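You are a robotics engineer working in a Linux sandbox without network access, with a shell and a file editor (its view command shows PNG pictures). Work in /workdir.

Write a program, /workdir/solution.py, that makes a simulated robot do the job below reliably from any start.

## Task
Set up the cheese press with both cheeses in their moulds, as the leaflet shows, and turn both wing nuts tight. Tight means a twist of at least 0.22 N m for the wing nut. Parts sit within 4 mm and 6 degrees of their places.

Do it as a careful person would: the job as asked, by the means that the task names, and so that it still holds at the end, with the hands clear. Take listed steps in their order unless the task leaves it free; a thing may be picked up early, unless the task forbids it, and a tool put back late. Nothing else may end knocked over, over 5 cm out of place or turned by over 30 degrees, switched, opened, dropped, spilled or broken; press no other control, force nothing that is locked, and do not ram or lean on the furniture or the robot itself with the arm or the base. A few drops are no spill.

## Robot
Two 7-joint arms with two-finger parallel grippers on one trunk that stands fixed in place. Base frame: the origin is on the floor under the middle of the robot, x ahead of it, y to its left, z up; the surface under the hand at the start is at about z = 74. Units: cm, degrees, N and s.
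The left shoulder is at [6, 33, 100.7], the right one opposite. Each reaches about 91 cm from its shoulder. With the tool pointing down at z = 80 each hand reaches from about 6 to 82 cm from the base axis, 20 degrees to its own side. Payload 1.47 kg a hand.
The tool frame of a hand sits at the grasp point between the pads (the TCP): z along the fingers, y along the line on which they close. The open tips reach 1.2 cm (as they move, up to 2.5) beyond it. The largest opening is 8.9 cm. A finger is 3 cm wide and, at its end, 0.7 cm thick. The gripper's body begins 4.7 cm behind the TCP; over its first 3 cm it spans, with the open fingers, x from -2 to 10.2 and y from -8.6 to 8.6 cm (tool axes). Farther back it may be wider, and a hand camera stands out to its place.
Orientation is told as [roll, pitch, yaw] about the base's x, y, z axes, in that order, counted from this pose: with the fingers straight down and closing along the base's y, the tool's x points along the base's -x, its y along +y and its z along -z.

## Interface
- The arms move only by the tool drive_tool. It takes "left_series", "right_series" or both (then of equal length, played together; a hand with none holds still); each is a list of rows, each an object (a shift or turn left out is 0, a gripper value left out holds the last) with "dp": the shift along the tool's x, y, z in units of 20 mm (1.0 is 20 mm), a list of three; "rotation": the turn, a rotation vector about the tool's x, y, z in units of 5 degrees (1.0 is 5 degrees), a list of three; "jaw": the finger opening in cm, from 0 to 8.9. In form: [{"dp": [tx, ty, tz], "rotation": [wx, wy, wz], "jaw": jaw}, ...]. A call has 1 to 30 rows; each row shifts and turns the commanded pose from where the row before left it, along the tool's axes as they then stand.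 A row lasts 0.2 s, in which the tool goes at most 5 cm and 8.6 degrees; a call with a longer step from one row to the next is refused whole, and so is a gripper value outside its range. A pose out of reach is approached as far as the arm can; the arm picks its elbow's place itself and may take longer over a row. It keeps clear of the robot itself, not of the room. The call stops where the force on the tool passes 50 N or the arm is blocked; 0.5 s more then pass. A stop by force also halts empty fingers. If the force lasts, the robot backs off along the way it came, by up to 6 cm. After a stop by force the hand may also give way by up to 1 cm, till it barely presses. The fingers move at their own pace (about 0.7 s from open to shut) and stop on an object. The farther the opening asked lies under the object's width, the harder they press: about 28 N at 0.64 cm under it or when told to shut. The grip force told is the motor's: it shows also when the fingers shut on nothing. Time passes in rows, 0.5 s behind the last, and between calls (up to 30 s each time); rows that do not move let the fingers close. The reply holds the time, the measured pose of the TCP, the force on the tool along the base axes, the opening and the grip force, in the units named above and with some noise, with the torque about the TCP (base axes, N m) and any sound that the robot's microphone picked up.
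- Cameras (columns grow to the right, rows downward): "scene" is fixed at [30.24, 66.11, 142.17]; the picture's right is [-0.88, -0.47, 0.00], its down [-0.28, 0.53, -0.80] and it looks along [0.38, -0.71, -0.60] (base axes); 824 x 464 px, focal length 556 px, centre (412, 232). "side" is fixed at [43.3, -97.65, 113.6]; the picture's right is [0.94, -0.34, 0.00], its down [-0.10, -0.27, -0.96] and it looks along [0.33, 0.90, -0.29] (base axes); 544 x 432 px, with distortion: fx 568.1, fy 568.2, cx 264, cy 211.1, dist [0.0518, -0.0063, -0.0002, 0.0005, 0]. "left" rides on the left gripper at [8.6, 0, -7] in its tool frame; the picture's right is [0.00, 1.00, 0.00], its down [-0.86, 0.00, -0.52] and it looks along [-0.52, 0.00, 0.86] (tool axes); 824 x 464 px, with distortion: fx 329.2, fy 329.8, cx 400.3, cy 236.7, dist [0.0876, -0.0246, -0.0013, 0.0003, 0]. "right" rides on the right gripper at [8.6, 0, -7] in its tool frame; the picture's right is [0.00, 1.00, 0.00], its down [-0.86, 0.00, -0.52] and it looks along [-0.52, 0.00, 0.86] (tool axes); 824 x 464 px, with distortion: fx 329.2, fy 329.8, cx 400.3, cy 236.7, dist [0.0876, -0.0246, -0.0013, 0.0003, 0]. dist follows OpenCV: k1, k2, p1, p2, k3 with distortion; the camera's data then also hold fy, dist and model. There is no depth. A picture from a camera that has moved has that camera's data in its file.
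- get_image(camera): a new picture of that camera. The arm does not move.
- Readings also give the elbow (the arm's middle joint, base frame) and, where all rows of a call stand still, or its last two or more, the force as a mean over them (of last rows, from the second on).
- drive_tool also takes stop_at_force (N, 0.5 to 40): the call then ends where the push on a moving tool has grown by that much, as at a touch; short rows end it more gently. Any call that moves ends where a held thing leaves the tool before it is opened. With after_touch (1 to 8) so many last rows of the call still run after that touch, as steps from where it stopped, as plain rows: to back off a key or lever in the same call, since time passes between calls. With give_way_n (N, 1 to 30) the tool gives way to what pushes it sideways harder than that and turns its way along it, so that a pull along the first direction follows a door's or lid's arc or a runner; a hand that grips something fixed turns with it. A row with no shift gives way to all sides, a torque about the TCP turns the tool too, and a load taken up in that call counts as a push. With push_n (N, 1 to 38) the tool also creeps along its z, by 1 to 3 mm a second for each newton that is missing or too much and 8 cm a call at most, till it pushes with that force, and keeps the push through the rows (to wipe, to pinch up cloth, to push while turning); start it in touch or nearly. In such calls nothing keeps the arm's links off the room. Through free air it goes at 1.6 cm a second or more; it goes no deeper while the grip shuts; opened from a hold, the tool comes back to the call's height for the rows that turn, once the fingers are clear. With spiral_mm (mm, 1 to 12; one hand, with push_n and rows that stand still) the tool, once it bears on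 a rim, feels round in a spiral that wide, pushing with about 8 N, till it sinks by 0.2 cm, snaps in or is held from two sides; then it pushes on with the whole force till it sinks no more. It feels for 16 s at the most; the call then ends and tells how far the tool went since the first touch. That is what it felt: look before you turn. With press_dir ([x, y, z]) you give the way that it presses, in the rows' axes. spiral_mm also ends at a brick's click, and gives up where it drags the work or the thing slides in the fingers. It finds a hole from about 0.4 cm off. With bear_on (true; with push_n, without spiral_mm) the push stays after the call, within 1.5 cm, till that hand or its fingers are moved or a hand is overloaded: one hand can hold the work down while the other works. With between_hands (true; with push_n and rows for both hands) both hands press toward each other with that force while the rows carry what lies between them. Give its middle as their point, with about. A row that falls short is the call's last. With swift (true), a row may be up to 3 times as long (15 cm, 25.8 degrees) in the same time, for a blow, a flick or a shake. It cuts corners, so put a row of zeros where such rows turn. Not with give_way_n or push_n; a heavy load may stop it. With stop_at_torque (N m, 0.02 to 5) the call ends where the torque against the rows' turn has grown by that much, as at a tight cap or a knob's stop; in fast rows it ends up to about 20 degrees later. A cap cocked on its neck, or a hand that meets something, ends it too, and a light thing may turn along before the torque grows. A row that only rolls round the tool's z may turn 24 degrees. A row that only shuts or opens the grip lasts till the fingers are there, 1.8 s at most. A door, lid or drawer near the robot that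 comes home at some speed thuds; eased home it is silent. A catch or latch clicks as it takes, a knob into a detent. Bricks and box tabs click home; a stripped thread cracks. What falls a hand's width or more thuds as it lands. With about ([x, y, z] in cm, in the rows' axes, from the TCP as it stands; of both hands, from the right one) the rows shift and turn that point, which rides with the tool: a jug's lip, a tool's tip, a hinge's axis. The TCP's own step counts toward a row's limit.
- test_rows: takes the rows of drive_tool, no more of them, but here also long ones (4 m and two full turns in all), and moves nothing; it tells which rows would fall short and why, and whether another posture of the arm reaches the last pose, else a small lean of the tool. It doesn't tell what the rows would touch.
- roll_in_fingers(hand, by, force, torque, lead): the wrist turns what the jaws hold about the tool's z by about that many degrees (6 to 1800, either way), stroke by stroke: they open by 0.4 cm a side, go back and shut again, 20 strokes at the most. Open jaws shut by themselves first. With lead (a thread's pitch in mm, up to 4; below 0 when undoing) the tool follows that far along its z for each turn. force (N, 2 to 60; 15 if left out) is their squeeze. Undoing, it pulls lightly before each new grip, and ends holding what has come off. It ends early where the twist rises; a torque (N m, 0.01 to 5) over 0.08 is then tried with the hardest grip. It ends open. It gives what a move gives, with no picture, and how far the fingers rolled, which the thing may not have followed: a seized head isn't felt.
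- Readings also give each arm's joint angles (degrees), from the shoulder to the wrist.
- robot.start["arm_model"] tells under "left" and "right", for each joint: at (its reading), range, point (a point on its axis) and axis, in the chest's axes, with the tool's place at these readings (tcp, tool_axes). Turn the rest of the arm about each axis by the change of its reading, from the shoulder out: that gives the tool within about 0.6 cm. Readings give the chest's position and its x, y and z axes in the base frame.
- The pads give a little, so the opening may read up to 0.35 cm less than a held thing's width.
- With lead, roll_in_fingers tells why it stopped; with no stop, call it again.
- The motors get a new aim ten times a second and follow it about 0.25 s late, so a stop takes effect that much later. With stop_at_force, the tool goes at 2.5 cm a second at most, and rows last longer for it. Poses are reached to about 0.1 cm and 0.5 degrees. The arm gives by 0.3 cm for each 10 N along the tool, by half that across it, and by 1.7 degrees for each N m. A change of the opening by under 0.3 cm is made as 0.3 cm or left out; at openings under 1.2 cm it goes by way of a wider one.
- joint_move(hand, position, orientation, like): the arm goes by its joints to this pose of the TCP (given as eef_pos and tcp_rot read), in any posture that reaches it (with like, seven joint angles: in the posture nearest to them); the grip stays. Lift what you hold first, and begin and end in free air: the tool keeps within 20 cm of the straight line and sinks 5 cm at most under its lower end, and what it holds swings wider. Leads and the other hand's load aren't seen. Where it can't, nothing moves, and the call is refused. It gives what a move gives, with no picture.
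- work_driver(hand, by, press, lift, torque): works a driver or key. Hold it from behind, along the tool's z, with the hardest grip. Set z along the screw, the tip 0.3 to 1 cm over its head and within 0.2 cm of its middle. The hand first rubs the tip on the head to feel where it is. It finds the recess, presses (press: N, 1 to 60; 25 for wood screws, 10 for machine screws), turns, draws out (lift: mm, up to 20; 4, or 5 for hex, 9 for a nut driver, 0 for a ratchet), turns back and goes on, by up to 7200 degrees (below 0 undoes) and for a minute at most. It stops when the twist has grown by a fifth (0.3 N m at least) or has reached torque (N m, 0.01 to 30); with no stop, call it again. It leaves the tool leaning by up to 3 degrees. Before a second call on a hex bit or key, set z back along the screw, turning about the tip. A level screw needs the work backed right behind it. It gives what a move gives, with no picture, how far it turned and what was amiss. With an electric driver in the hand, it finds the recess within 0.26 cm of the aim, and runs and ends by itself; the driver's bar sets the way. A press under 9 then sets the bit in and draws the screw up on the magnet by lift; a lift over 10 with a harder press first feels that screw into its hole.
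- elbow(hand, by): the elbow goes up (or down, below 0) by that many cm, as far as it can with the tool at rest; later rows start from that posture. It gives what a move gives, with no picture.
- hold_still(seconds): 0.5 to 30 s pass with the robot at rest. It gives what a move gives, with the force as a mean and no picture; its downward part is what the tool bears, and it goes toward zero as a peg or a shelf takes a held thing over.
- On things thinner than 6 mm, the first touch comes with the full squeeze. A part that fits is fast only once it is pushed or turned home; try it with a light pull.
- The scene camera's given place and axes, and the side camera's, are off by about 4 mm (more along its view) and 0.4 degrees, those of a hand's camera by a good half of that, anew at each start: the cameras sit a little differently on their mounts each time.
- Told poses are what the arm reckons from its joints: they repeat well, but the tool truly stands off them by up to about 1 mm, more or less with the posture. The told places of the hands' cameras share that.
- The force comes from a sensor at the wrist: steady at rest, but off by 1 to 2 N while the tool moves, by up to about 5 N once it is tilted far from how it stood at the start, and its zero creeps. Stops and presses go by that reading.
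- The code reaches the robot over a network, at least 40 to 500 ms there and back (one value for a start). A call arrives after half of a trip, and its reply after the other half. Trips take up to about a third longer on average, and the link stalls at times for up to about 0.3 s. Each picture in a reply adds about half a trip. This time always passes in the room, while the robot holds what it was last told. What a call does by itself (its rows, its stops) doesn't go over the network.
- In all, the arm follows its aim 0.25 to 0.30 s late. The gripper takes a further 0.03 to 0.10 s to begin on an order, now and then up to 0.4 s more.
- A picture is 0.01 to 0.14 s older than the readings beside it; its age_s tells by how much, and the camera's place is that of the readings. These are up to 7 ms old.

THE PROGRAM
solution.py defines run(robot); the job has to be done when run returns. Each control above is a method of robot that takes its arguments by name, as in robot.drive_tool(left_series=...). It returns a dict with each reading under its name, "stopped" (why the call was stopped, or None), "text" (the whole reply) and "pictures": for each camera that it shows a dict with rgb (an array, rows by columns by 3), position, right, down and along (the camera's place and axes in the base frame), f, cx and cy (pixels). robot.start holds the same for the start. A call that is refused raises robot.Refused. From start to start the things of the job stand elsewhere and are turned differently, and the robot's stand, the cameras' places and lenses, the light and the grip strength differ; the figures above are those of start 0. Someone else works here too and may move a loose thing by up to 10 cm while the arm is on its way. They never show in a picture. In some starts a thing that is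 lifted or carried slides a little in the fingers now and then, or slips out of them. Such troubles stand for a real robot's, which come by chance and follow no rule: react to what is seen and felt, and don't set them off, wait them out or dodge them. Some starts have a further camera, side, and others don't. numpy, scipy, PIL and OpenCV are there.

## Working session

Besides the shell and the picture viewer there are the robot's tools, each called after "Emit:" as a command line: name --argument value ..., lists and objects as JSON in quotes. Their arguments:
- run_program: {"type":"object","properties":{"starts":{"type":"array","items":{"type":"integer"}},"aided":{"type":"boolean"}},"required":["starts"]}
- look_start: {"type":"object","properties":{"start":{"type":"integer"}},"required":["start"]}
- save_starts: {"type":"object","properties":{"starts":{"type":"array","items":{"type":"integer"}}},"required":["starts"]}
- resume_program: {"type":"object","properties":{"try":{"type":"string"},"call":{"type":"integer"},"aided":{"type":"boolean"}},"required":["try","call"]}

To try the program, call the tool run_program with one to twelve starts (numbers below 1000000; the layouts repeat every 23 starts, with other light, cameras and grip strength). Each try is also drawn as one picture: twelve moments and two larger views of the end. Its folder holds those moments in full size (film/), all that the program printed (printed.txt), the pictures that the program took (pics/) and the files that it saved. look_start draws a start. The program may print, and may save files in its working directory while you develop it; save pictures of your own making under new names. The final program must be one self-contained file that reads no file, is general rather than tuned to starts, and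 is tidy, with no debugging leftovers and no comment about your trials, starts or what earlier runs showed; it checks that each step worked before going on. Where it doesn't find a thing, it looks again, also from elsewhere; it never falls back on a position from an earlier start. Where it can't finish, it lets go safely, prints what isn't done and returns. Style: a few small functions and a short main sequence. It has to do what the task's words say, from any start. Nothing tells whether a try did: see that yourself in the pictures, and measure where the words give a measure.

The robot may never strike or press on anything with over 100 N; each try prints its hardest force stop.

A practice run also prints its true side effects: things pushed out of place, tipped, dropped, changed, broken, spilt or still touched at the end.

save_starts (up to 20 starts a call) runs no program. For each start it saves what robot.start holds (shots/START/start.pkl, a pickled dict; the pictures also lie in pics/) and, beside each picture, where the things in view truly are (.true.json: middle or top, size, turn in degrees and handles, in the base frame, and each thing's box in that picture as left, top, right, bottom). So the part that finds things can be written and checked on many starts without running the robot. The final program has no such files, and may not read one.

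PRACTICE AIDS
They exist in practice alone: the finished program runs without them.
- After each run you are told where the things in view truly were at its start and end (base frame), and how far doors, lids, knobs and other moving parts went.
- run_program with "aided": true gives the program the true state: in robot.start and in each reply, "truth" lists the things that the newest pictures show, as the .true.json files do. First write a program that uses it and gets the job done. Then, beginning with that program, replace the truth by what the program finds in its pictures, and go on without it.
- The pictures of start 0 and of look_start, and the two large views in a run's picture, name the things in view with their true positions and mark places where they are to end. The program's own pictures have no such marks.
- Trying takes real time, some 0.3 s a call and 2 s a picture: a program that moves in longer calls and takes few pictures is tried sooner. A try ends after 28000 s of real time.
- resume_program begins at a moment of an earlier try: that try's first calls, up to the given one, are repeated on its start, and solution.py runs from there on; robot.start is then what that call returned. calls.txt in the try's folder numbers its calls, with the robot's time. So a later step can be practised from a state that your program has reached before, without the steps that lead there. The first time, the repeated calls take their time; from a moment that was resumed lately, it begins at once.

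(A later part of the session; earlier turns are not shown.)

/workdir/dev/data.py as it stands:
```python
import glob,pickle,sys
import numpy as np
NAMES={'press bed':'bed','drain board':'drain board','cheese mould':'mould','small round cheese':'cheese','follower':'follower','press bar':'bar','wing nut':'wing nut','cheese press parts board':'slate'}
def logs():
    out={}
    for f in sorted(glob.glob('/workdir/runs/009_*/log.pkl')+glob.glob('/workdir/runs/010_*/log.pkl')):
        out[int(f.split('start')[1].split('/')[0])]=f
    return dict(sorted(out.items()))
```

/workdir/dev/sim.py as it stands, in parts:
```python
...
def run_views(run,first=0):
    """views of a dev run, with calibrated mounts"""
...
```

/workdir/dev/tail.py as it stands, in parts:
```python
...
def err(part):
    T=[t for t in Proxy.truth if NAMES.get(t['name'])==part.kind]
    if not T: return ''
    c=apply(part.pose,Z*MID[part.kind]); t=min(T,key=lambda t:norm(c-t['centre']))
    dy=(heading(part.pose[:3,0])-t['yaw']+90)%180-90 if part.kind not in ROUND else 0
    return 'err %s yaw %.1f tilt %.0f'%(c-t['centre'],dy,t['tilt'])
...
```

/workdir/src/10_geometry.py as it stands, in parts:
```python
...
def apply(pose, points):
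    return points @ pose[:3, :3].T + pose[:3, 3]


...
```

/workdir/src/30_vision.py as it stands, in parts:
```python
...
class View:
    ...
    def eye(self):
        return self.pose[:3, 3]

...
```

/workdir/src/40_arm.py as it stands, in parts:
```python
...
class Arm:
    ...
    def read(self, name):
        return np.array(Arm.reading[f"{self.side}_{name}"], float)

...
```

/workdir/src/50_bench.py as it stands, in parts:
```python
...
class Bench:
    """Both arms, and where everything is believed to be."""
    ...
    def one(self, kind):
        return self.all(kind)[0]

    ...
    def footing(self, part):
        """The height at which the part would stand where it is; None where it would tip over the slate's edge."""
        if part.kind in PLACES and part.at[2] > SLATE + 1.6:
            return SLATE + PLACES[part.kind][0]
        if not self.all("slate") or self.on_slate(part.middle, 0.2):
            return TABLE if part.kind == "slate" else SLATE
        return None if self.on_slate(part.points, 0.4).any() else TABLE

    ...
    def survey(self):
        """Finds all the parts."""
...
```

```bash
cd /workdir && cat dev/off.py dev/sim.py tmp/sv4.py tmp/d2.py dev/tail.py dev/mk.py; diff tmp/bak/src_027/50_bench.py src/50_bench.py
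```

```text
import sys,time,pickle; sys.path[:0]=['/workdir/dev']
from data import *
import glob
for f in sorted(glob.glob('/workdir/src/[1-8]*.py')): exec(compile(open(f).read(),f,'exec'))
np.set_printoptions(suppress=True,linewidth=200,precision=2)
class FakeArm:
    def __init__(s,side): s.side=side; s.mount=np.eye(4); s.robot=s
    def get_image(s,camera): return {'pictures':{camera:s.rec['pic']}}
    def view(s,rec):
        s.rec=rec; s.pose=rec['tool']; s.gap=rec['gap']; v=View(s); v.rec=rec; v.tag=rec['tag']; return v
def load(k):
    L=pickle.load(open(logs()[k],'rb')); arms={s:FakeArm(s) for s in('left','right')}
    V=[arms[l['side']].view(l) for l in L]
    for a in arms.values(): a.grey=np.median([v.grey() for v in V if v.arm is a and v.tag=='survey'],0)
    return arms,V
MID={'bed':7.55,'drain board':1.9,'mould':2.8,'cheese':1.8,'follower':2.4,'bar':.8,'wing nut':1.2,'slate':.45}
def err(part,truth):
    T=[t for t in truth if NAMES.get(t['name'])==part.kind]
    if not T: return None
    c=apply(part.pose,Z*MID[part.kind]); t=min(T,key=lambda t:norm(c-t['centre']))
    dy=(heading(part.pose[:3,0])-t['yaw']+90)%180-90 if part.kind not in('cheese','mould','follower') else 0
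    return np.r_[c-t['centre'],dy,part.tilt-t['tilt']]
def draw(v,parts,scale=1):
    im=cv2.resize(v.rgb[:,:,::-1].clip(0,255).astype(np.uint8),None,fx=scale,fy=scale,interpolation=cv2.INTER_CUBIC)
    for p in parts:
        P,n,m,w=v.trace(p,parts,1)
        for (a,b),mm,ww in zip((v.project(P)+.5)*scale-.5,m,w): cv2.circle(im,(int(round(a)),int(round(b))),1 if scale>1.5 else 0,(0,255,0) if abs(mm)<1 and ww>.3 else (0,0,255),-1)
    return im
exec(open('/workdir/dev/off.py').read())
import re
class FakeRobot: pass
def layouts():
    out={};N={'cheese mould':'mould','cheese press parts b':'slate','drain board':'drain board','follower':'follower','press bar':'bar','press bed':'bed','small round cheese':'cheese','wing nut':'wing nut'}
    for l in open('/workdir/tmp/lay.txt'):
        if not l.startswith(' '): k=int(l.split()[0]); out[k]=[]; continue
        m=re.match(r'\s+(.*?) \[(.*?)\] \[(.*?)\] (\S+) (\S+)',l)
        if not m or m[1] not in N: continue
        out[k].append((N[m[1]],np.array(eval(m[2])),float(m[4]),float(m[5])))
    out[15].append(('slate',np.array([65.5,-9.5,74.4]),-90,0)); out[19].append(('slate',np.array([64.4,5.3,74.4]),-91,0))
    return out
LAY=layouts()
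def world(k):
    r=FakeRobot(); r.start=pickle.load(open(f'/workdir/shots/{k}/start.pkl','rb')); p=Press(r)
    for kind,c,yaw,tilt in LAY[k]:
        if kind in('slate','bed'): yaw%=180
        if kind=='wing nut': pose=shift(c)@turn(Z,yaw)@turn(X,tilt)@shift(0,0,-1.2)
        elif kind=='slate': pose=shift(c[0],c[1],74)@turn(Z,yaw)
        else: pose=shift(c[0],c[1],74.9)@turn(Z,yaw)
        p.parts.append(Part(kind,pose,1))
    p.parts.append(Part('leaflet',p.one('slate').pose))
    return p
def restore(path):
    st=pickle.load(open(path,'rb')); r=FakeRobot(); r.start=dict(pickle.load(open('/workdir/shots/0/start.pkl','rb')),arm_model=st['model']); p=Press(r)
    p.parts=[Part(*x) for x in st['parts']]; p.seated={k:p.parts[i] for k,i in st['seated'].items()}
    for x,(m,g) in zip(p.arms,st['arms']): x.mount,x.grey=m,g
    return p
def rooms(p,points,without=()):
    out={'table':points[:,2].min()-TABLE}
    for part in p.parts:
        if part not in without:
            local=apply(inv(part.pose),points); r=min(s.distance(local) for s in part.shape.solids)
            if r<1.5: out[part.kind+'%.0f'%part.at[1]]=round(r,2)
    return out
import json
def run_views(run,first=0):
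    """views of a dev run, with calibrated mounts"""
    d=f'/workdir/runs/{run}/'; ck=sorted(glob.glob(d+'ck*.pkl')); st=pickle.load(open(ck[0],'rb'))
    arms={s:FakeArm(s) for s in('left','right')}
    for s,(m,g) in zip(arms,st['arms']): arms[s].mount,arms[s].grey=m,g
    recs=pickle.load(open(d+'views.pkl','rb'))
    files=sorted(f for f in glob.glob(d+'pics/*.png') if not os.path.basename(f).startswith('000_'))[-len(recs):]
    for r,f in zip(recs,files):
        if r['n']<first: continue
        j=json.load(open(f[:-3]+'json')); pic=dict(j,rgb=cv2.imread(f)[:,:,::-1].copy())
        v=arms[r['side']].view(dict(r,pic=pic,tag='')); v.n=r['n']; yield v
import os
def true_parts(v):
    out=[]
    for t in v.rec['truth']:
        kind=NAMES.get(t['name'])
        if kind and kind!='slate' and t['tilt']==0: out.append(Part(kind,shift(np.array(t['centre'])-Z*MID[kind]-Z*0.05*(kind=='bed')*-1)@turn(Z,t['yaw'])))
    return out
def view_at(run,n):
    d=f'/workdir/runs/{run}/'; recs=pickle.load(open(d+'views.pkl','rb')); cks=sorted(glob.glob(d+'ck*.pkl')); st=pickle.load(open(cks[0],'rb'))
    files=sorted((f for f in glob.glob(d+'pics/*.png') if not os.path.basename(f).startswith('000_')),key=lambda f:int(os.path.basename(f).split('_')[0]))[-len(recs):]
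    r,f=[(r,f) for r,f in zip(recs,files) if r['n']==n][0]; a=FakeArm(r['side']); a.mount,a.grey=st['arms'][r['side']=='right']
    v=a.view(dict(r,pic=dict(json.load(open(f[:-3]+'json')),rgb=cv2.imread(f)[:,:,::-1].copy()),tag='')); v.n=n
    return v,restore([c for c in cks if int(c[-8:-4])<n][-1])
# offline survey on the pictures of dev runs
exec(open('/workdir/dev/sim.py').read())
from itertools import islice
for run in sys.argv[1:]:
    t=time.time(); V=list(islice(run_views(run),14)); S=V[:8]
    tr={(t['name'],tuple(t['centre'])):t for v in V for t in v.rec['truth']}; tr=list(tr.values())
    b=Bench.__new__(Bench); b.arms=[V[0].arm,V[7].arm]; it=iter([[v] for v in V[8:]])
    b.overview=lambda a:list(S); b.view_over=lambda *a:next(it,[])
    for a in b.arms: a.bearing=lambda p:0; a.mount=np.eye(4)
    b.search=lambda p:print('SEARCH',p.kind,p.support)
    b.survey(); E=[(p.kind,p.support,err(p,tr)) for p in b.parts[:-1]]; E=[e for e in E if e[2] is not None]
    w=max(E,key=lambda e:norm(e[2][:2])); z=max(E,key=lambda e:abs(e[2][2])); s=min((e for e in E if e[0]!='bed'),key=lambda e:e[1])
    bar=b.one('bar'); f=b.best_candidate('bar',S,*WHOLE_TABLE)
    print(run[4:],'xy %s %.2f, z %s %.2f, least %s %.2f'%(w[0],norm(w[2][:2]),z[0],z[2][2],*s[:2]),'bar %.2f yaw %.1f false bar %.2f (%.0f off)'%(bar.support,err(bar,tr)[3],f.support,norm(f.at-bar.at)),flush=True)
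exec(open('/workdir/dev/sim.py').read())
def show(p,v): e=err(p,v.rec['truth']); return '%s %s t%.0f s%.2f err %s'%(p.kind,p.at,p.tilt,p.support,e)
v,p=view_at('027_start108',120); m=min(p.all('mould'),key=lambda m:m.at[1]); p.refit(m,[v],0.9); print(show(m,v))
v,p=view_at('027_start104',74); m=max(p.all('cheese'),key=lambda m:m.at[0]); print(m.at,p.footing(m)); p.refit(m,[v],0.9); print(show(m,v))
for run,n in (('027_start100',198),('027_start106',251)):
    v,p=view_at(run,n); b=p.one('bar'); b.pose=p.seat('bar',0); p.refit_built_in(b,v); print(show(b,v))


# ================================================================ development tail
import pickle, time, base64, traceback
np.set_printoptions(suppress=True, linewidth=200, precision=2)
NAMES={'press bed':'bed','drain board':'drain board','cheese mould':'mould','small round cheese':'cheese','follower':'follower','press bar':'bar','wing nut':'wing nut','cheese press parts board':'slate'}
MID={'bed':7.55,'drain board':1.9,'mould':2.8,'cheese':1.8,'follower':2.4,'bar':.8,'wing nut':1.2,'slate':.45}
LOG=open('log.txt','w'); DEPTH=[0]; VIEWS=[]
def log(*a): print('%4d %5.0f'%(Proxy.n,Arm.reading.get('time',0)),'  '*DEPTH[0],*a,file=LOG,flush=True)
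def err(part):
    T=[t for t in Proxy.truth if NAMES.get(t['name'])==part.kind]
    if not T: return ''
    c=apply(part.pose,Z*MID[part.kind]); t=min(T,key=lambda t:norm(c-t['centre']))
    dy=(heading(part.pose[:3,0])-t['yaw']+90)%180-90 if part.kind not in ROUND else 0
    return 'err %s yaw %.1f tilt %.0f'%(c-t['centre'],dy,t['tilt'])
def show(p): return '%s %s y%.1f t%.1f s%.2f %s'%(p.kind,p.at,heading(p.pose[:3,0]),p.tilt,p.support,err(p))
class Proxy:
    n=0; truth=[]
    def __init__(s,r): s.r=r; s.Refused=r.Refused; s.start=r.start
    def __getattr__(s,name):
        def f(**k):
            Proxy.n+=1
            try: o=getattr(s.r,name)(**k)
            except s.r.Refused as e: log('REFUSED',name,k if name=='joint_move' else '',e); raise
            Proxy.truth=o.get('truth',Proxy.truth)
            for l in o.get('text','').split('\n'):
                if 'heard' in l: log(l); print(Proxy.n,l)
            if name!='get_image' and (o['stopped'] or VERBOSE or 'spiral_mm' in k):
                h=k.get('hand') or ('left' if 'left_series' in k else 'right')
                log('.',name[:5],h[0],{a:b for a,b in k.items() if a.startswith(('stop','push','spir','give'))},o[h+'_eef_pos'],'gap',o[h+'_finger_gap'],o[h+'_grasp_force'],'F',o[h+'_contact_force'],'T',o[h+'_ft_torque'],(o['stopped'] or '')[:75],o['text'][:200].split('\n')[0] if 'spiral_mm' in k else '')
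            return o
        return f
def wrap(cls,name,after=None,before=None):
    inner=getattr(cls,name)
    def f(s,*a,**k):
        if before: before(s,*a,**k); DEPTH[0]+=1
        try: r=inner(s,*a,**k)
        except Trouble as e:
            if not getattr(e,'told',0): log('TROUBLE in',name,e); print(Proxy.n,'trouble',name,e); e.told=1
            raise
        finally:
            if before: DEPTH[0]-=1
        if after: after(s,r,*a,**k)
        return r
    setattr(cls,name,f)
def overlay(v,parts,name):
    im=cv2.resize(v.rgb[:,:,::-1].copy(),None,fx=1.5,fy=1.5,interpolation=cv2.INTER_CUBIC)
    for p in parts:
        if p.kind in('slate','leaflet'): continue
        P,n,m,w=v.trace(p,parts,1)
        for (a,b),mm,ww in zip((v.project(P)+.5)*1.5-.5,m,w): cv2.circle(im,(int(round(a)),int(round(b))),1,(0,255,0) if abs(mm)<1 and ww>.3 else (0,0,255),-1)
    cv2.imwrite(name,im,[cv2.IMWRITE_JPEG_QUALITY,80])
INCAND=[0]
def after_refit(s,r,part,views,*a,**k):
    if INCAND[0]: return
    log('refit',show(part))
    if len(views)==1: overlay(views[0],s.parts,'v%04d.jpg'%views[0].n)
def after_view(s,r,arm): s.n=Proxy.n; VIEWS.append(dict(n=s.n,side=arm.side,tool=s.tool,gap=arm.gap,truth=Proxy.truth))
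wrap(View,'__init__',after_view)
wrap(Bench,'refit',after_refit)
def cand_before(s,*a,**k): INCAND[0]=1
def cand_after(s,r,*a,**k): INCAND[0]=0; log('candidate',show(r))
wrap(Bench,'best_candidate',cand_after,cand_before)
wrap(Bench,'search',None,lambda s,p:(log('search',p.kind),print(Proxy.n,'search',p.kind)))
wrap(Press,'plan',lambda s,r,*a,**k:log('plan',r and (r[0].side,r[1].at,r[2:])))
wrap(Arm,'feel',lambda s,r,*a,**k:log('feel left %.2f'%r,s.load and show(s.load)))
def checkpoint(s,*a,**k):
    log('==',*a)
    state=dict(parts=s.parts,seated=s.seated,arms=[(x.mount,x.grey) for x in s.arms],model=s.arms[0].robot.start['arm_model'],n=Proxy.n)
    state['parts']=[(p.kind,p.pose,p.support) for p in s.parts]; state['seated']={k:s.parts.index(p) for k,p in s.seated.items()}
    pickle.dump(state,open('ck%04d.pkl'%Proxy.n,'wb'))
wrap(Press,'fit_part',None,checkpoint); wrap(Press,'tighten',None,checkpoint)
_fit=Press.fit_part
Press.fit_part=lambda s,k,e:None if (k,e) in s.seated else _fit(s,k,e)
def tn(): return [(t['centre'][2],t['yaw']) for t in Proxy.truth if t['name']=='wing nut' and t['centre'][2]>85]+[(t['centre'],t['tilt']) for t in Proxy.truth if t['name']=='press bar']
wrap(Press,'stroke',lambda s,r,arm,nut:log('stroke',arm.side[0],'z %.2f yaw %.0f'%(nut.at[2]+1.2,heading(nut.pose[:3,0])),r,tn()))
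wrap(Press,'turn_down',lambda s,r,*a:log('turned',r),lambda s,*a:log('turn_down',*a))
wrap(Bench,'examine',lambda s,r,part,v:r or (log('examine failed'),overlay(v,s.parts,'v%04d.jpg'%v.n)))
wrap(Arm,'roll',lambda s,r,d,*a,**k:(r or 0<d<45) and log('roll %.0f'%d,'tw %.0f'%s.twist(s.pose),'T',s.read('ft_torque'),'F',s.read('contact_force'),s.gap,r))
for name in [n for n in ('take','insert','release','check_seated','inspect','shove','set_down','start_thread','recover','look_again') if hasattr(Press,n)]:
    wrap(Press,name,None,(lambda n:lambda s,*a,**k:log(n))(name))
final_run=run
def run(robot):
    t0=time.time(); robot=Proxy(robot)
    if RESUME:
        state=pickle.loads(base64.b64decode(RESUME)); robot.start=dict(robot.start,arm_model=state['model']); Proxy.n=state['n']
        def survey(s):
            s.parts=[Part(*p) for p in state['parts']]; s.seated={k:s.parts[i] for k,i in state['seated'].items()}
            for x,(m,g) in zip(s.arms,state['arms']): x.mount,x.grey=m,g
        Bench.survey=survey
    try: (EXPERIMENT if 'EXPERIMENT' in globals() else final_run)(robot)
    except Exception: print(traceback.format_exc()[-500:]); log(traceback.format_exc())
    pickle.dump(VIEWS,open('views.pkl','wb'))
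    print('calls',Proxy.n,'sim',Arm.reading['time'],'real %.0f'%(time.time()-t0))
"""mk.py [final] [-v] [ck=path] [x=experiment.py]"""
import sys,glob,base64
a=sys.argv[1:]
s=''.join(open(f).read() for f in sorted(glob.glob('/workdir/src/*.py')))
if 'final' not in a:
    ck=[x[3:] for x in a if x.startswith('ck=')]
    s+='\nVERBOSE=%r\nRESUME=%r\n'%('-v' in a,base64.b64encode(open(ck[0],'rb').read()) if ck else None)
    s+=open('/workdir/dev/tail.py').read()
    for x in a:
        if x.startswith('x='): s+=open(x[2:]).read()
compile(s,'solution.py','exec')
open('/workdir/solution.py','w').write(s)
15a16,20
> def stands(part, level):
>     """Whether the part is about upright at about that height."""
>     return bool(level) and abs(part.at[2] - level) < 0.8 and np.radians(part.tilt) * part.shape.radius < 0.4
> 
> 
78a84,91
>     def footing(self, part):
>         """The height at which the part would stand where it is; None where it would tip over the slate's edge."""
>         if part.kind in PLACES and part.at[2] > SLATE + 1.6:
>             return SLATE + PLACES[part.kind][0]
>         if not self.all("slate") or self.on_slate(part.middle, 0.2):
>             return TABLE if part.kind == "slate" else SLATE
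>         return None if self.on_slate(part.points, 0.4).any() else TABLE
> 
163c176
<     def refit(self, part, views, reach=0.45, moves=(np.eye(4),), levels=(TABLE, SLATE), doubt=0.08):
---
>     def refit(self, part, views, reach=0.45, moves=(np.eye(4),), level=None, doubt=0.08):
165,168c178,181
<         It keeps its tilt and height, or stands on one of the levels, unless the views clearly show otherwise."""
<         others, believed = self.besides(part), part.pose
<         poses = [shift(part.middle) @ move @ shift(-part.middle) @ believed for move in moves]
<         stayed = Part(part.kind, believed)
---
>         It keeps its tilt and height, or stands upright on the level, unless the views clearly show otherwise."""
>         others = self.besides(part)
>         poses = [shift(part.middle) @ move @ shift(-part.middle) @ part.pose for move in moves]
>         stayed = Part(part.kind, part.pose)
172,177c185,196
<         level = min(levels, key=lambda z: abs(z - part.at[2]))
<         if abs(level - part.at[2]) < 0.6 and np.radians(part.tilt) * part.shape.radius < 0.4:
<             believed = levelled(believed, level)
<         slid = np.r_[(free.middle - part.middle)[:2], 0, 0, 0, between(believed, free.pose)[5]]
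<         choices = [(free.support - doubt - 0.2 * (part.kind == "cheese"), free)]       # it shows only its outline
<         for resting in (Part(part.kind, believed), Part(part.kind, nudge(believed, slid))):
---
>         level = level or self.footing(free)
>         if not level and not lying(part):
>             doubt = 0
>         elif part.kind == "cheese":     # it shows little more than its outline
>             doubt += 0.2
>         sagged = any(arm.load is part for arm in self.arms) and free.at[2] < level
>         upright = stands(free, level) and not sagged        # bright things look nearer than they are
>         rest = next((levelled(p.pose, level) for p in (part, free) if stands(p, level)), part.pose)
>         slid = np.r_[(free.middle - Part(part.kind, rest).middle)[:2], 0, 0, 0, between(rest, free.pose)[5]]
>         choices = [] if upright else [(free.support - doubt, free)]
>         for start, bonus in ((rest, 0.04), (nudge(rest, slid), 0)):
>             resting = Part(part.kind, start)
179c198
<             rise = resting.at[2] - believed[2, 3]
---
>             rise = resting.at[2] - rest[2, 3]
181c200
<             choices.append((resting.support * (abs(rise) < 0.35), resting))
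---
>             choices.append(((resting.support + bonus) * (upright or abs(rise) < 0.35), resting))
183c202
<         part.pose, part.support = best.pose, best.support
---
>         part.pose, part.support = best.pose, max(best.support, free.support * upright)
```

```bash
cd /workdir && sed -i 's/def __init__(s,side): s.side=side; s.mount=np.eye(4); s.robot=s/def __init__(s,side): s.side=side; s.mount=np.eye(4); s.robot=s; s.load=None/' dev/off.py && sed -i "s/m=min(p.all('mould'),key=lambda m:m.at\[1\])/m=min(p.all('mould'),key=lambda m:norm(m.at[:2]-[72.4,17.1]))/" tmp/d2.py && OMP_NUM_THREADS=1 python3 tmp/d2.py; ls runs | tail -45 | tr '\n' ' '; grep -n " 120 " runs/027_start108/log.txt | head
```

```text
mould [72.35 17.03 74.9 ] t0 s0.86 err [-0.15 -0.07  0.    0.    0.  ]
[78.05 26.61 74.9 ] None
cheese [78.33 27.19 74.48] t13 s0.81 err [  0.13   0.19  -0.27   0.   -10.92]
bar [63.06  4.16 87.  ] t0 s0.75 err [-0.14  0.06  0.    0.54  0.  ]
bar [67.14 -3.35 87.  ] t0 s0.72 err [0.04 0.05 0.   0.34 0.  ]
020_start11 020_start13 020_start14 020_start15 020_start2 020_start3 020_start4 020_start6 020_start7 020_start8 020_start9 021_start15 021_start16 021_start17 021_start18 021_start19 021_start2 021_start3 021_start4 021_start5 021_start6 022_start2 023_start2 024_start16 024_start20 024_start21 024_start22 024_start23 024_start24 024_start35 024_start37 024_start41 024_start6 025_start37 026_start37 027_start100 027_start101 027_start102 027_start103 027_start104 027_start105 027_start106 027_start107 027_start108 027_start109 72: 120   280      refit mould [72.41 17.06 75.5 ] y-0.2 t0.5 s0.83 err [-0.11 -0.04  0.6 ] yaw 0.0 tilt 0
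```

```bash
cd /workdir && export OMP_NUM_THREADS=1; (python3 tmp/sv4.py 027_start100 027_start101 027_start102 027_start103 027_start104 > tmp/o1.txt 2>&1 &) ; python3 tmp/sv4.py 027_start105 027_start106 027_start107 027_start108 027_start109 > tmp/o2.txt 2>&1; sleep 20; cat tmp/o1.txt tmp/o2.txt
```

```text
start100 xy follower 0.22, z wing nut 0.23, least wing nut 0.73 bar 0.80 yaw -0.1 false bar 0.56 (37 off)
start101 xy slate 0.21, z slate 0.05, least wing nut 0.65 bar 0.95 yaw 0.6 false bar 0.60 (2 off)
start102 xy wing nut 0.13, z wing nut 0.12, least wing nut 0.61 bar 0.80 yaw -0.5 false bar 0.68 (31 off)
start103 xy drain board 0.10, z slate 0.05, least wing nut 0.79 bar 0.88 yaw -0.1 false bar 0.64 (30 off)
start104 xy bar 0.11, z cheese -0.12, least drain board 0.78 bar 0.88 yaw 0.2 false bar 0.52 (3 off)
start105 xy slate 0.12, z slate 0.05, least follower 0.79 bar 0.94 yaw 0.3 false bar 0.49 (17 off)
start106 xy wing nut 0.10, z slate 0.05, least wing nut 0.77 bar 0.81 yaw 0.2 false bar 0.70 (44 off)
start107 xy cheese 0.15, z slate 0.05, least drain board 0.78 bar 0.84 yaw 0.2 false bar 0.56 (7 off)
start108 xy wing nut 0.17, z slate 0.05, least wing nut 0.66 bar 0.96 yaw -0.3 false bar 0.42 (64 off)
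start109 xy wing nut 0.21, z mould 0.16, least wing nut 0.62 bar 0.90 yaw 0.1 false bar 0.59 (30 off)
```

```bash
cd /workdir; export OMP_NUM_THREADS=1; (python3 tmp/sv4.py 024_start35 024_start21 024_start16 024_start6 024_start20 024_start22 > tmp/o1.txt 2>&1 &) ; python3 tmp/sv4.py 021_start18 021_start17 021_start19 021_start15 021_start3 021_start5 > tmp/o2.txt 2>&1; sleep 25; cat tmp/o1.txt tmp/o2.txt
```

```text
start35 xy wing nut 0.17, z wing nut 0.42, least wing nut 0.54 bar 0.73 yaw -0.0 false bar 0.47 (32 off)
start21 xy wing nut 0.11, z drain board 0.12, least wing nut 0.70 bar 0.87 yaw 0.0 false bar 0.50 (38 off)
start16 xy bar 0.17, z slate 0.05, least wing nut 0.68 bar 0.91 yaw -0.5 false bar 0.41 (64 off)
start6 xy mould 0.28, z mould 0.45, least wing nut 0.61 bar 0.84 yaw 0.4 false bar 0.37 (8 off)
start20 xy wing nut 0.09, z slate 0.05, least wing nut 0.77 bar 0.96 yaw 0.5 false bar 0.53 (2 off)
start22 xy bar 0.13, z slate 0.05, least wing nut 0.80 bar 0.91 yaw 0.3 false bar 0.54 (2 off)
start18 xy drain board 0.12, z slate 0.05, least wing nut 0.72 bar 0.96 yaw -0.2 false bar 0.54 (4 off)
start17 xy drain board 0.10, z mould 0.11, least wing nut 0.70 bar 0.90 yaw 0.1 false bar 0.61 (30 off)
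start19 xy cheese 0.17, z slate 0.05, least wing nut 0.70 bar 0.91 yaw 0.4 false bar 0.52 (3 off)
start15 xy wing nut 0.16, z wing nut 0.32, least wing nut 0.56 bar 0.89 yaw 0.2 false bar 0.54 (7 off)
start3 xy wing nut 0.17, z mould 0.31, least wing nut 0.65 bar 0.89 yaw -0.6 false bar 0.50 (2 off)
start5 xy cheese 0.06, z wing nut 0.07, least drain board 0.74 bar 0.92 yaw -0.2 false bar 0.52 (61 off)
```

```bash
cd /workdir && export OMP_NUM_THREADS=1; cat > tmp/sv5.py <<'E'
exec(open('/workdir/dev/sim.py').read())
from itertools import islice
for run in sys.argv[1:]:
    t=time.time(); V=list(islice(run_views(run),14)); S=V[:8]
    tr={(t['name'],tuple(t['centre'])):t for v in V for t in v.rec['truth']}; tr=list(tr.values())
    b=Bench.__new__(Bench); b.arms=[V[0].arm,V[7].arm]; it=iter([[v] for v in V[8:]])
    b.overview=lambda a:list(S); b.view_over=lambda *a:next(it,[])
    for a in b.arms: a.bearing=lambda p:0; a.mount=np.eye(4)
    b.search=lambda p:print('SEARCH',p.kind,p.support)
    b.survey(); print(run)
    for p in b.parts[:-1]:
        e=err(p,tr)
        if e is not None and (abs(e[2])>0.08 or abs(e[4])>3): print('  ',p.kind,p.at,'t%.1f s%.2f'%(p.tilt,p.support),e,b.footing(p),apply(inv(b.one('slate').pose),p.middle))
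E
(python3 tmp/sv5.py 024_start35 024_start6 027_start109 > tmp/o1.txt 2>&1 &) ; python3 tmp/sv5.py 021_start3 021_start15 027_start104 > tmp/o2.txt 2>&1; sleep 10; cat tmp/o1.txt tmp/o2.txt; for r in 024_start35 024_start6 021_start3 021_start15 027_start109; do echo $r; grep candidate runs/$r/log.txt | head -12 | grep -E "mould|nut" | cut -c1-130; done
```

```text
024_start35
   cheese [77.76 26.7  74.93] t18.5 s0.84 [ 0.03  0.05  0.14  0.   -5.48] None [ 31.16 -17.79   2.64]
   wing nut [ 41.14 -20.81  74.81] t65.0 s0.54 [  0.09  -0.14   0.42  -4.47 -25.  ] 74.0 [-17.09  19.66   1.19]
024_start6
   mould [83.17 33.56 75.13] t13.8 s0.62 [-0.07 -0.27  0.45  0.   -1.24] None [ 28.19 -18.27   3.85]
027_start109
   mould [77.51 30.87 74.96] t15.1 s0.83 [-0.06 -0.08  0.16  0.   -0.86] None [ 30.44 -18.11   3.66]
021_start3
   mould [77.53 22.38 74.98] t13.1 s0.72 [-0.04  0.04  0.31  0.   -0.9 ] None [ 33.15 -18.48   3.71]
021_start15
   wing nut [46.94 10.44 74.81] t65.0 s0.56 [  0.12  -0.1    0.32   0.4  -18.  ] None [19.8  17.74  1.19]
027_start104
   cheese [77.78 26.68 74.66] t17.6 s0.80 [ 0.02  0.03 -0.12  0.   -6.44] None [ 31.16 -17.88   2.38]
024_start35
  27    55  candidate mould [68.42 14.17 74.9 ] y-9.9 t0.0 s0.80 err [0.02 0.07 0.  ] yaw 0.0 tilt 0
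  27    55  candidate mould [67.51 34.08 74.9 ] y4.2 t0.0 s0.68 err [0.01 0.08 0.  ] yaw 0.0 tilt 0
  27    55  candidate wing nut [42.35 21.   74.91] y12.1 t90.0 s0.72 err [0.1  0.03 0.01] yaw 0.1 tilt 90
  27    55  candidate wing nut [ 41.14 -20.81  74.81] y-18.7 t65.0 s0.55 err [ 0.09 -0.14  0.42] yaw -4.7 tilt 90
024_start6
  27    54  candidate mould [74.56 26.36 74.9 ] y-3.2 t0.0 s0.73 err [ 0.06 -0.14  0.  ] yaw 0.0 tilt 0
  27    54  candidate mould [83.17 33.56 75.13] y1.6 t13.7 s0.61 err [-0.07 -0.27  0.45] yaw 0.0 tilt 15
  27    54  candidate wing nut [ 49.66 -13.59  75.8 ] y-25.7 t90.0 s0.77 err [ 0.04 -0.07  0.  ] yaw -1.7 tilt 90
  27    54  candidate wing nut [53.23 16.25 75.81] y-61.3 t90.0 s0.61 err [ 0.08 -0.22  0.01] yaw -2.3 tilt 90
021_start3
  27    54  candidate mould [69.82 10.62 74.9 ] y0.9 t0.0 s0.75 err [ 0.02  0.02 -0.  ] yaw 0.0 tilt 0
  27    54  candidate mould [77.53 22.38 74.99] y-1.6 t13.1 s0.72 err [-0.04  0.04  0.31] yaw 0.0 tilt 14
  27    54  candidate wing nut [53.7  13.15 75.8 ] y-122.2 t90.0 s0.82 err [-0.02  0.09  0.  ] yaw -0.2 tilt 90
  27    54  candidate wing nut [ 48.56 -31.65  75.8 ] y101.3 t90.0 s0.80 err [-0.06  0.08 -0.  ] yaw -0.7 tilt 90
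021_start15
  27    57  candidate mould [81.75 20.52 74.9 ] y-2.3 t0.0 s0.80 err [-0.05  0.02  0.  ] yaw 0.0 tilt 0
  27    57  candidate mould [74.5  11.57 74.9 ] y-1.2 t0.0 s0.84 err [-0.    0.07 -0.  ] yaw 0.0 tilt 0
  27    57  candidate wing nut [ 45.06 -19.49  74.9 ] y-9.3 t90.0 s0.85 err [0.07 0.03 0.  ] yaw -0.3 tilt 90
  27    57  candidate wing nut [46.72 10.57 74.93] y81.5 t83.4 s0.77 err [ 0.   -0.01  0.06] yaw -0.5 tilt 83
027_start109
  27    61  candidate mould [69.01 21.51 74.9 ] y1.2 t0.0 s0.91 err [-0.09  0.01 -0.  ] yaw 0.0 tilt 0
  27    61  candidate mould [77.51 30.87 74.97] y2.7 t15.1 s0.83 err [-0.06 -0.08  0.17] yaw 0.0 tilt 16
  27    61  candidate wing nut [40.23 22.04 74.91] y128.8 t90.0 s0.83 err [-0.03 -0.01  0.01] yaw -1.2 tilt 90
  27    61  candidate wing nut [ 41.56 -11.63  74.91] y-18.0 t90.0 s0.63 err [-0.21  0.03  0.01] yaw -5.0 tilt 90
```

```bash
cd /workdir && grep -h "slipped" runs/02[0147]_*/log.txt | awk '{$1="";$2="";print}' | sort | uniq -c; grep -l "slipped" runs/02[0147]_*/log.txt | wc -l; ls -d runs/02[0147]_* | wc -l; for f in runs/02[47]_*/log.txt; do grep -H -B1 "slipped" $f | grep -v "^--" | cut -c6-190; done | head -60
```

```text
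      1   TROUBLE in feel the follower slipped out of the fingers
      7   TROUBLE in feel the wing nut slipped in the fingers
      1   TROUBLE in feel the wing nut slipped out of the fingers
      5   TROUBLE in insert the bar slipped out of the fingers
      1   TROUBLE in insert the cheese slipped out of the fingers
      1   TROUBLE in insert the drain board slipped out of the fingers
      2   TROUBLE in insert the follower slipped out of the fingers
      3   TROUBLE in insert the mould slipped out of the fingers
      4   TROUBLE in insert the wing nut slipped out of the fingers
      1   TROUBLE in set_down the cheese slipped in the fingers
      9   TROUBLE in set_down the cheese slipped out of the fingers
      2   TROUBLE in set_down the wing nut slipped in the fingers
     14   TROUBLE in set_down the wing nut slipped out of the fingers
      1   TROUBLE in take the bar slipped out of the fingers
      2   TROUBLE in take the cheese slipped in the fingers
      2   TROUBLE in take the drain board slipped out of the fingers
      2   TROUBLE in take the follower slipped out of the fingers
      1   TROUBLE in take the wing nut slipped in the fingers
      2   TROUBLE in take the wing nut slipped out of the fingers
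21
42
024_start20/log.txt- 204   451      . drive r {} [64.55, -27.1, 99.57] gap 0.0 21.1 F [0.2, -0.4, 0.5] T [0.04, 0.06, 0.01] stopped in row 9 (right hand): the held thing left the tool; 
024_start20/log.txt: 204   454      TROUBLE in insert the bar slipped out of the fingers
024_start35/log.txt-  36    98      . drive l {} [46.94, 6.82, 83.0] gap 0.0 22.4 F [-0.2, -0.1, -0.6] T [-0.02, -0.03, 0.01] stopped in row 5 (left hand): the held thing left the tool;
024_start35/log.txt:  36    99      TROUBLE in take the drain board slipped out of the fingers
024_start35/log.txt- 316   652      . drive l {} [37.26, 18.38, 80.41] gap 0.0 19.7 F [0.2, 0.2, 0.0] T [-0.04, 0.03, -0.02] stopped in row 5 (left hand): the held thing left the tool; 
024_start35/log.txt: 316   654      TROUBLE in take the wing nut slipped out of the fingers
024_start6/log.txt- 121   265      . joint l {} [72.06, 15.23, 99.33] gap 0.0 18.7 F [0.1, -3.7, 0.0] T [0.32, 0.0, 0.09] stopped (left hand): the held thing left the tool; the commande
024_start6/log.txt: 121   266      TROUBLE in insert the mould slipped out of the fingers
024_start6/log.txt- 284   597      . drive r {} [70.39, -26.88, 80.82] gap 0.0 21.9 F [-0.1, 0.1, -0.3] T [0.02, -0.06, 0.03] stopped in row 4 (right hand): the held thing left the tool
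024_start6/log.txt: 284   599      TROUBLE in take the bar slipped out of the fingers
024_start6/log.txt- 435   878      . joint l {} [51.83, 15.59, 96.58] gap 0.0 21.4 F [-0.5, -0.1, -0.6] T [-0.01, -0.09, 0.01] stopped (left hand): the held thing left the tool; the com
024_start6/log.txt: 435   881      TROUBLE in set_down the wing nut slipped out of the fingers
027_start102/log.txt- 218   445      . joint l {} [56.05, -17.83, 102.82] gap 0.0 22.8 F [-0.2, 0.1, -0.2] T [-0.02, 0.01, 0.03] stopped (left hand): the held thing left the tool; the c
027_start102/log.txt: 218   448      TROUBLE in set_down the wing nut slipped out of the fingers
027_start102/log.txt- 251   511      . drive r {'stop_at_force': 2.5} [46.82, -3.86, 77.74] gap 0.43 20.5 F [-0.5, -1.7, 2.0] T [-0.01, 0.04, 0.06] stopped in row 21 (right hand): the h
027_start102/log.txt: 251   516      TROUBLE in feel the wing nut slipped in the fingers
027_start103/log.txt- 189   419      . drive r {} [68.2, -37.93, 99.58] gap 0.0 22.1 F [0.2, -1.1, 0.2] T [0.17, 0.05, 0.06] stopped in row 9 (right hand): the held thing left the tool;
027_start103/log.txt: 189   422      TROUBLE in insert the bar slipped out of the fingers
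027_start103/log.txt- 255   556      . drive r {} [56.26, -32.09, 95.03] gap 0.0 20.3 F [-0.1, -0.5, -0.2] T [0.08, 0.0, 0.01] stopped in row 7 (right hand): the held thing left the too
027_start103/log.txt: 255   558      TROUBLE in insert the wing nut slipped out of the fingers
027_start103/log.txt- 305   654      . joint r {} [47.84, 7.57, 98.85] gap 0.0 21.2 F [1.9, -3.3, 0.0] T [0.38, 0.22, -0.02] stopped (right hand): the held thing left the tool; the comm
027_start103/log.txt: 305   655      TROUBLE in set_down the wing nut slipped out of the fingers
027_start104/log.txt-  99   272      . drive l {} [48.5, 0.4, 89.73] gap 0.0 15.8 F [-0.2, 0.4, 0.3] T [-0.05, 0.0, 0.01] stopped in row 5 (left hand): the held thing left the tool; the
027_start104/log.txt:  99   274      TROUBLE in set_down the cheese slipped out of the fingers
027_start104/log.txt- 183   456      . drive r {} [57.09, -23.15, 84.07] gap 0.0 17.4 F [-0.5, 0.7, 0.6] T [-0.13, -0.02, -0.06] stopped in row 5 (right hand): the held thing left the t
027_start104/log.txt: 183   458      TROUBLE in take the follower slipped out of the fingers
027_start106/log.txt-  72   178      . drive l {} [60.79, 29.19, 97.24] gap 0.0 23.0 F [0.3, 0.4, 0.5] T [-0.03, 0.03, -0.03] stopped in row 7 (left hand): the held thing left the tool;
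027_start106/log.txt:  72   180      TROUBLE in insert the cheese slipped out of the fingers
027_start106/log.txt- 203   437      . drive r {'stop_at_force': 3} [65.46, -7.84, 90.91] gap 0.0 22.7 F [0.4, 0.1, 0.0] T [0.0, 0.04, -0.01] stopped in row 5 (right hand): the held thi
027_start106/log.txt: 203   438      TROUBLE in feel the follower slipped out of the fingers
027_start108/log.txt- 299   671      . drive r {} [42.95, -19.05, 98.91] gap 0.0 21.3 F [0.4, -0.1, -0.2] T [0.01, 0.07, -0.01] stopped in row 8 (right hand): the held thing left the to
027_start108/log.txt: 299   674      TROUBLE in set_down the wing nut slipped out of the fingers
027_start108/log.txt- 350   770      . drive r {} [56.53, -28.28, 97.8] gap 0.0 20.7 F [0.5, 0.0, -0.7] T [-0.01, 0.07, 0.0] stopped in row 8 (right hand): the held thing left the tool;
027_start108/log.txt: 350   774      TROUBLE in set_down the wing nut slipped out of the fingers
027_start109/log.txt- 257   546      . drive l {'stop_at_force': 2.5} [51.28, -6.38, 77.9] gap 2.28 0.6 F [0.6, -0.5, 0.1] T [0.02, 0.03, -0.05] stopped in row 21 (left hand): the force
027_start109/log.txt: 257   550      TROUBLE in feel the wing nut slipped in the fingers
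027_start109/log.txt- 257   550    set_down
027_start109/log.txt: 258   554      TROUBLE in set_down the wing nut slipped in the fingers
```

```bash
cd /workdir && for d in runs/02[0147]_*; do n=$(grep -c "slipped" $d/log.txt); [ $n -gt 0 ] && echo "$(basename $d): $(grep "slipped" $d/log.txt | sed -E 's/ *([0-9]+) .*TROUBLE in (\w+) the (.*) slipped (\w+).*/\1 \2 \3 \4/' | tr '\n' ';')"; done | cut -c1-330
```

```text
020_start11: 192 insert bar out;242 set_down wing nut out;289 take wing nut out;360 set_down wing nut out;
020_start15: 267 feel wing nut out;
020_start3: 127 insert mould out;237 take follower out;254 insert follower out;
020_start4: 125 insert mould out;185 insert follower out;223 insert bar out;240 insert bar out;
021_start15: 302 feel wing nut in;379 feel wing nut in;
021_start17: 246 feel wing nut in;
021_start18: 234 take cheese in;235 set_down cheese out;449 insert wing nut out;524 set_down wing nut out;
021_start19: 263 take wing nut in;264 set_down wing nut out;306 set_down wing nut out;323 insert wing nut out;390 set_down wing nut out;431 set_down wing nut out;459 set_down wing nut out;
021_start3: 37 take drain board out;
021_start4: 262 set_down wing nut out;291 feel wing nut in;292 set_down wing nut in;351 feel wing nut in;
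021_start5: 37 insert drain board out;262 insert wing nut out;
021_start6: 154 set_down cheese out;293 set_down cheese out;340 set_down cheese in;341 set_down cheese out;524 set_down cheese out;660 take cheese in;661 set_down cheese out;1006 set_down cheese out;1054 set_down cheese out;
024_start20: 204 insert bar out;
024_start35: 36 take drain board out;316 take wing nut out;
024_start6: 121 insert mould out;284 take bar out;435 set_down wing nut out;
027_start102: 218 set_down wing nut out;251 feel wing nut in;
027_start103: 189 insert bar out;255 insert wing nut out;305 set_down wing nut out;
027_start104: 99 set_down cheese out;183 take follower out;
027_start106: 72 insert cheese out;203 feel follower out;
027_start108: 299 set_down wing nut out;350 set_down wing nut out;
027_start109: 257 feel wing nut in;258 set_down wing nut in;
```

```bash
cd /workdir && awk '$1>=60 && $1<=345' runs/021_start6/log.txt | grep -E "==|TROUBLE|candidate|search|take$|set_down$|shove|inspect|left the" | cut -c1-150 | head -50; echo; awk '$1>=85 && $1<=130' runs/027_start104/log.txt | cut -c1-170 | head -30
```

```text
  60   116    candidate drain board [51.01 -2.95 74.63] y167.0 t0.6 s0.56 err [ 0.3  -0.13 -0.27] yaw -0.0 tilt 0
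  69   137  candidate slate [65.51  5.39 74.  ] y89.9 t0.0 s0.81 err [ 0.01 -0.11  0.05] yaw -0.1 tilt 0
  69   137  candidate cheese [64.08 26.37 74.9 ] y0.3 t0.0 s0.96 err [ 0.08 -0.13  0.  ] yaw 0.0 tilt 0
  69   137  candidate cheese [73.27 39.14 74.9 ] y2.2 t0.0 s0.86 err [ 0.07 -0.16  0.  ] yaw 0.0 tilt 0
  69   137  candidate mould [74.58 26.37 75.14] y-4.7 t1.0 s0.82 err [ 0.03 -0.15  0.24] yaw 0.0 tilt 0
  69   137  candidate mould [83.16 33.57 75.14] y1.7 t13.8 s0.61 err [-0.08 -0.26  0.46] yaw 0.0 tilt 15
  69   137  candidate follower [ 63.18 -15.69  74.9 ] y-1.4 t0.0 s0.82 err [-0.02 -0.09  0.  ] yaw 0.0 tilt 0
  69   137  candidate follower [ 74.47 -14.59  74.9 ] y0.4 t0.0 s0.77 err [-0.03 -0.09  0.  ] yaw 0.0 tilt 0
  69   137  candidate bar [ 69.47 -26.79  74.9 ] y171.5 t0.0 s0.87 err [-0.03 -0.09  0.  ] yaw -0.5 tilt 0
  69   137  candidate wing nut [ 49.68 -13.59  75.8 ] y-25.5 t90.0 s0.76 err [ 0.06 -0.07  0.  ] yaw -1.5 tilt 90
  69   137  candidate wing nut [53.18 16.32 75.61] y-60.3 t85.9 s0.78 err [ 0.04 -0.17 -0.1 ] yaw -1.3 tilt 90
  69   137  == drain board 0
  69   137    take
  90   199  == cheese -1
  90   199    take
 112   245  == cheese 1
 112   245    inspect
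 118   260    take
 128   276    set_down
 135   293    inspect
 141   308    take
 151   324    set_down
 154   331      . drive l {} [60.99, 36.96, 85.72] gap 0.0 21.6 F [0.1, -0.1, -0.1] T [0.0, -0.01, 0.01] stopped in row 7 (left hand): the held thing 
 154   333      TROUBLE in set_down the cheese slipped out of the fingers
 154   333    search cheese
 161   344      candidate cheese [61.6  37.17 74.9 ] y-3.4 t0.0 s0.76 err [ 0.1  -0.03  0.  ] yaw 0.0 tilt 0
 161   344  == cheese 1
 161   344    inspect
 166   358    take
 176   375    set_down
 183   392    inspect
 189   406    take
 199   422    set_down
 206   439    inspect
 212   452    take
 222   469    set_down
 229   486    inspect
 235   500    take
 245   516    set_down
 252   533    inspect
 258   546    take
 268   563    set_down
 275   580    inspect
 281   594    take
 291   610    set_down
 293   614      . joint l {} [60.48, 37.17, 98.99] gap 0.0 18.2 F [-0.1, -0.4, -0.3] T [0.02, -0.04, 0.01] stopped (left hand): the held thing left th
 293   616      TROUBLE in set_down the cheese slipped out of the fingers
 293   616    search cheese
 299   625      candidate cheese [60.95 37.11 74.9 ] y2.6 t0.0 s0.77 err [0.15 0.01 0.  ] yaw 0.0 tilt 0
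 299   625  == cheese 1

  86   216      . drive l {'stop_at_force': 3} [63.2, 0.53, 83.36] gap 4.75 21.0 F [0.2, 0.0, 0.5] T [-0.01, 0.03, 0.02] stopped in row 6 (left hand): the force on the to
  86   217      feel left 1.41 cheese [64.08  0.25 79.5 ] y1.5 t0.1 s0.54 err [ 0.28 -0.25  0.2 ] yaw 0.0 tilt 24
  87   217      . drive l {'push_n': 8, 'spiral_mm': 4} [63.16, 0.6, 83.35] gap 4.75 21.7 F [-0.3, 0.7, 8.2] T [-0.04, -0.12, 0.01]  time: 234.8
  90   238      refit cheese [60.28  0.38 81.18] y0.9 t0.0 s0.57 err [ 0.28 -0.22  0.18] yaw 0.0 tilt 24
  90   238      refit drain board [64.03 -4.48 77.6 ] y90.2 t0.0 s0.79 err [ 0.03 -0.08  0.  ] yaw 0.2 tilt 0
  93   242      . drive l {'stop_at_force': 3} [63.1, 0.63, 83.36] gap 4.75 20.1 F [0.0, 0.0, 0.9] T [-0.03, 0.02, 0.0] stopped in row 6 (left hand): the force on the too
  93   244      feel left 1.40 cheese [63.99  0.31 79.5 ] y0.9 t0.1 s0.57 err [ 0.28 -0.29  0.2 ] yaw 0.0 tilt 23
  94   244      . drive l {'push_n': 8, 'spiral_mm': 4} [63.13, 0.58, 83.33] gap 4.75 20.6 F [-2.4, -0.8, 8.6] T [-0.09, -0.01, -0.02]  time: 261.4
  96   265      TROUBLE in insert the cheese does not go into its place
  96   265  recover
  96   265    set_down
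  99   272      heard: thud
  99   272      . drive l {} [48.5, 0.4, 89.73] gap 0.0 15.8 F [-0.2, 0.4, 0.3] T [-0.05, 0.0, 0.01] stopped in row 5 (left hand): the held thing left the tool; the comma
  99   274      TROUBLE in set_down the cheese slipped out of the fingers
  99   274  recover
  99   274    search cheese
 107   288      refit cheese [48.82  0.17 85.87] y-66.3 t0.6 s0.12 err [ 1.34 -3.52 10.97] yaw 0.0 tilt 0
 107   288      candidate cheese [47.5   3.61 74.9 ] y3.3 t0.0 s0.89 err [-0.   -0.09  0.  ] yaw 0.0 tilt 0
 107   288  == cheese 1
 107   288    plan ('left', array([47.5 ,  3.61, 74.9 ]), (25, 285, 270))
 107   288    take
 113   306      refit cheese [47.4   3.68 74.9 ] y0.5 t0.0 s0.89 err [-0.1  -0.02  0.  ] yaw 0.0 tilt 0
 117   314    insert
 122   325      refit cheese [60.32  0.26 80.35] y74.7 t1.1 s0.85 err [-0.09 -0.08 -0.25] yaw 0.0 tilt 0
 122   325      refit drain board [64.05 -4.48 77.6 ] y90.1 t0.0 s0.79 err [ 0.05 -0.08  0.  ] yaw 0.1 tilt 0
 125   329      . drive l {'stop_at_force': 3} [63.47, 0.56, 83.19] gap 4.8 20.4 F [-0.4, 0.0, 0.5] T [0.01, -0.04, 0.01] stopped in row 15 (left hand): the force on the 
 125   333      feel left 0.29 cheese [64.06  0.35 78.39] y74.2 t0.2 s0.85 err [-0.04 -0.04 -0.21] yaw 0.0 tilt 1
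 125   333    release
 127   335    check_seated
 128   335      refit cheese [64.11  0.42 78.6 ] y75.3 t0.0 s0.89 err [ 0.01 -0.08  0.  ] yaw 0.0 tilt 0
```

```bash
cd /workdir && awk 'length>120 {print FILENAME":"FNR": "length": "$0}' src/*.py; python3 dev/mk.py final; python3 -m pyflakes solution.py 2>&1 | head; cat dev/ed.py; python3 - <<'E'
import ast
t=ast.parse(open('/workdir/solution.py').read())
L=[(n.end_lineno-n.lineno+1,n.name) for n in ast.walk(t) if isinstance(n,ast.FunctionDef)]
print(len(L),sorted(L)[-14:])
E
```

```text
src/30_vision.py:115: 125:             clear &= ~shape.hides(apply(inv(pose), self.eye), apply(inv(pose), points), 0.1 * (shape is self.fingers) - 0.02)
src/30_vision.py:174: 126:     firmness = [[1, 1, 25 * len(views), 1e3, 1e3, 0.15] if part in resting else [1, 1, 1, 0.15, 0.15, 0.15] for part in parts]
src/30_vision.py:189: 127:                     slope[:, loose.index(view.arm)] = -np.c_[pull @ axes, np.radians(np.cross(points - view.eye, pull)) @ axes]
src/60_handling.py:42: 121:     return turn(Z, azimuth) @ shift(grip.along, 0, grip.middle) @ reaching_past(grip.width, lean, grip.middle - grip.low)
src/70_press.py:85: 122:         slides = [shift(0, 0, -sag) @ turn(arm.pose[:3, 1], degrees) for sag in (0, 1.2) for degrees in range(-20, 21, 4)]
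python3.13: No module named pyflakes
def sub(path, old, new, count=1):
    path='/workdir/'+path
    s=open(path).read()
    assert old in s, (path, old)
    open(path,'w').write(s.replace(old,new,count))
149 [(18, 'awkwardness'), (18, 'search'), (20, 'insert'), (20, 'straddle'), (21, 'stroke'), (22, 'best_candidate'), (22, 'take'), (23, 'fit_part'), (26, 'match'), (27, 'trace'), (28, 'refit'), (28, 'shove'), (34, 'set_down'), (35, 'fit')]
```

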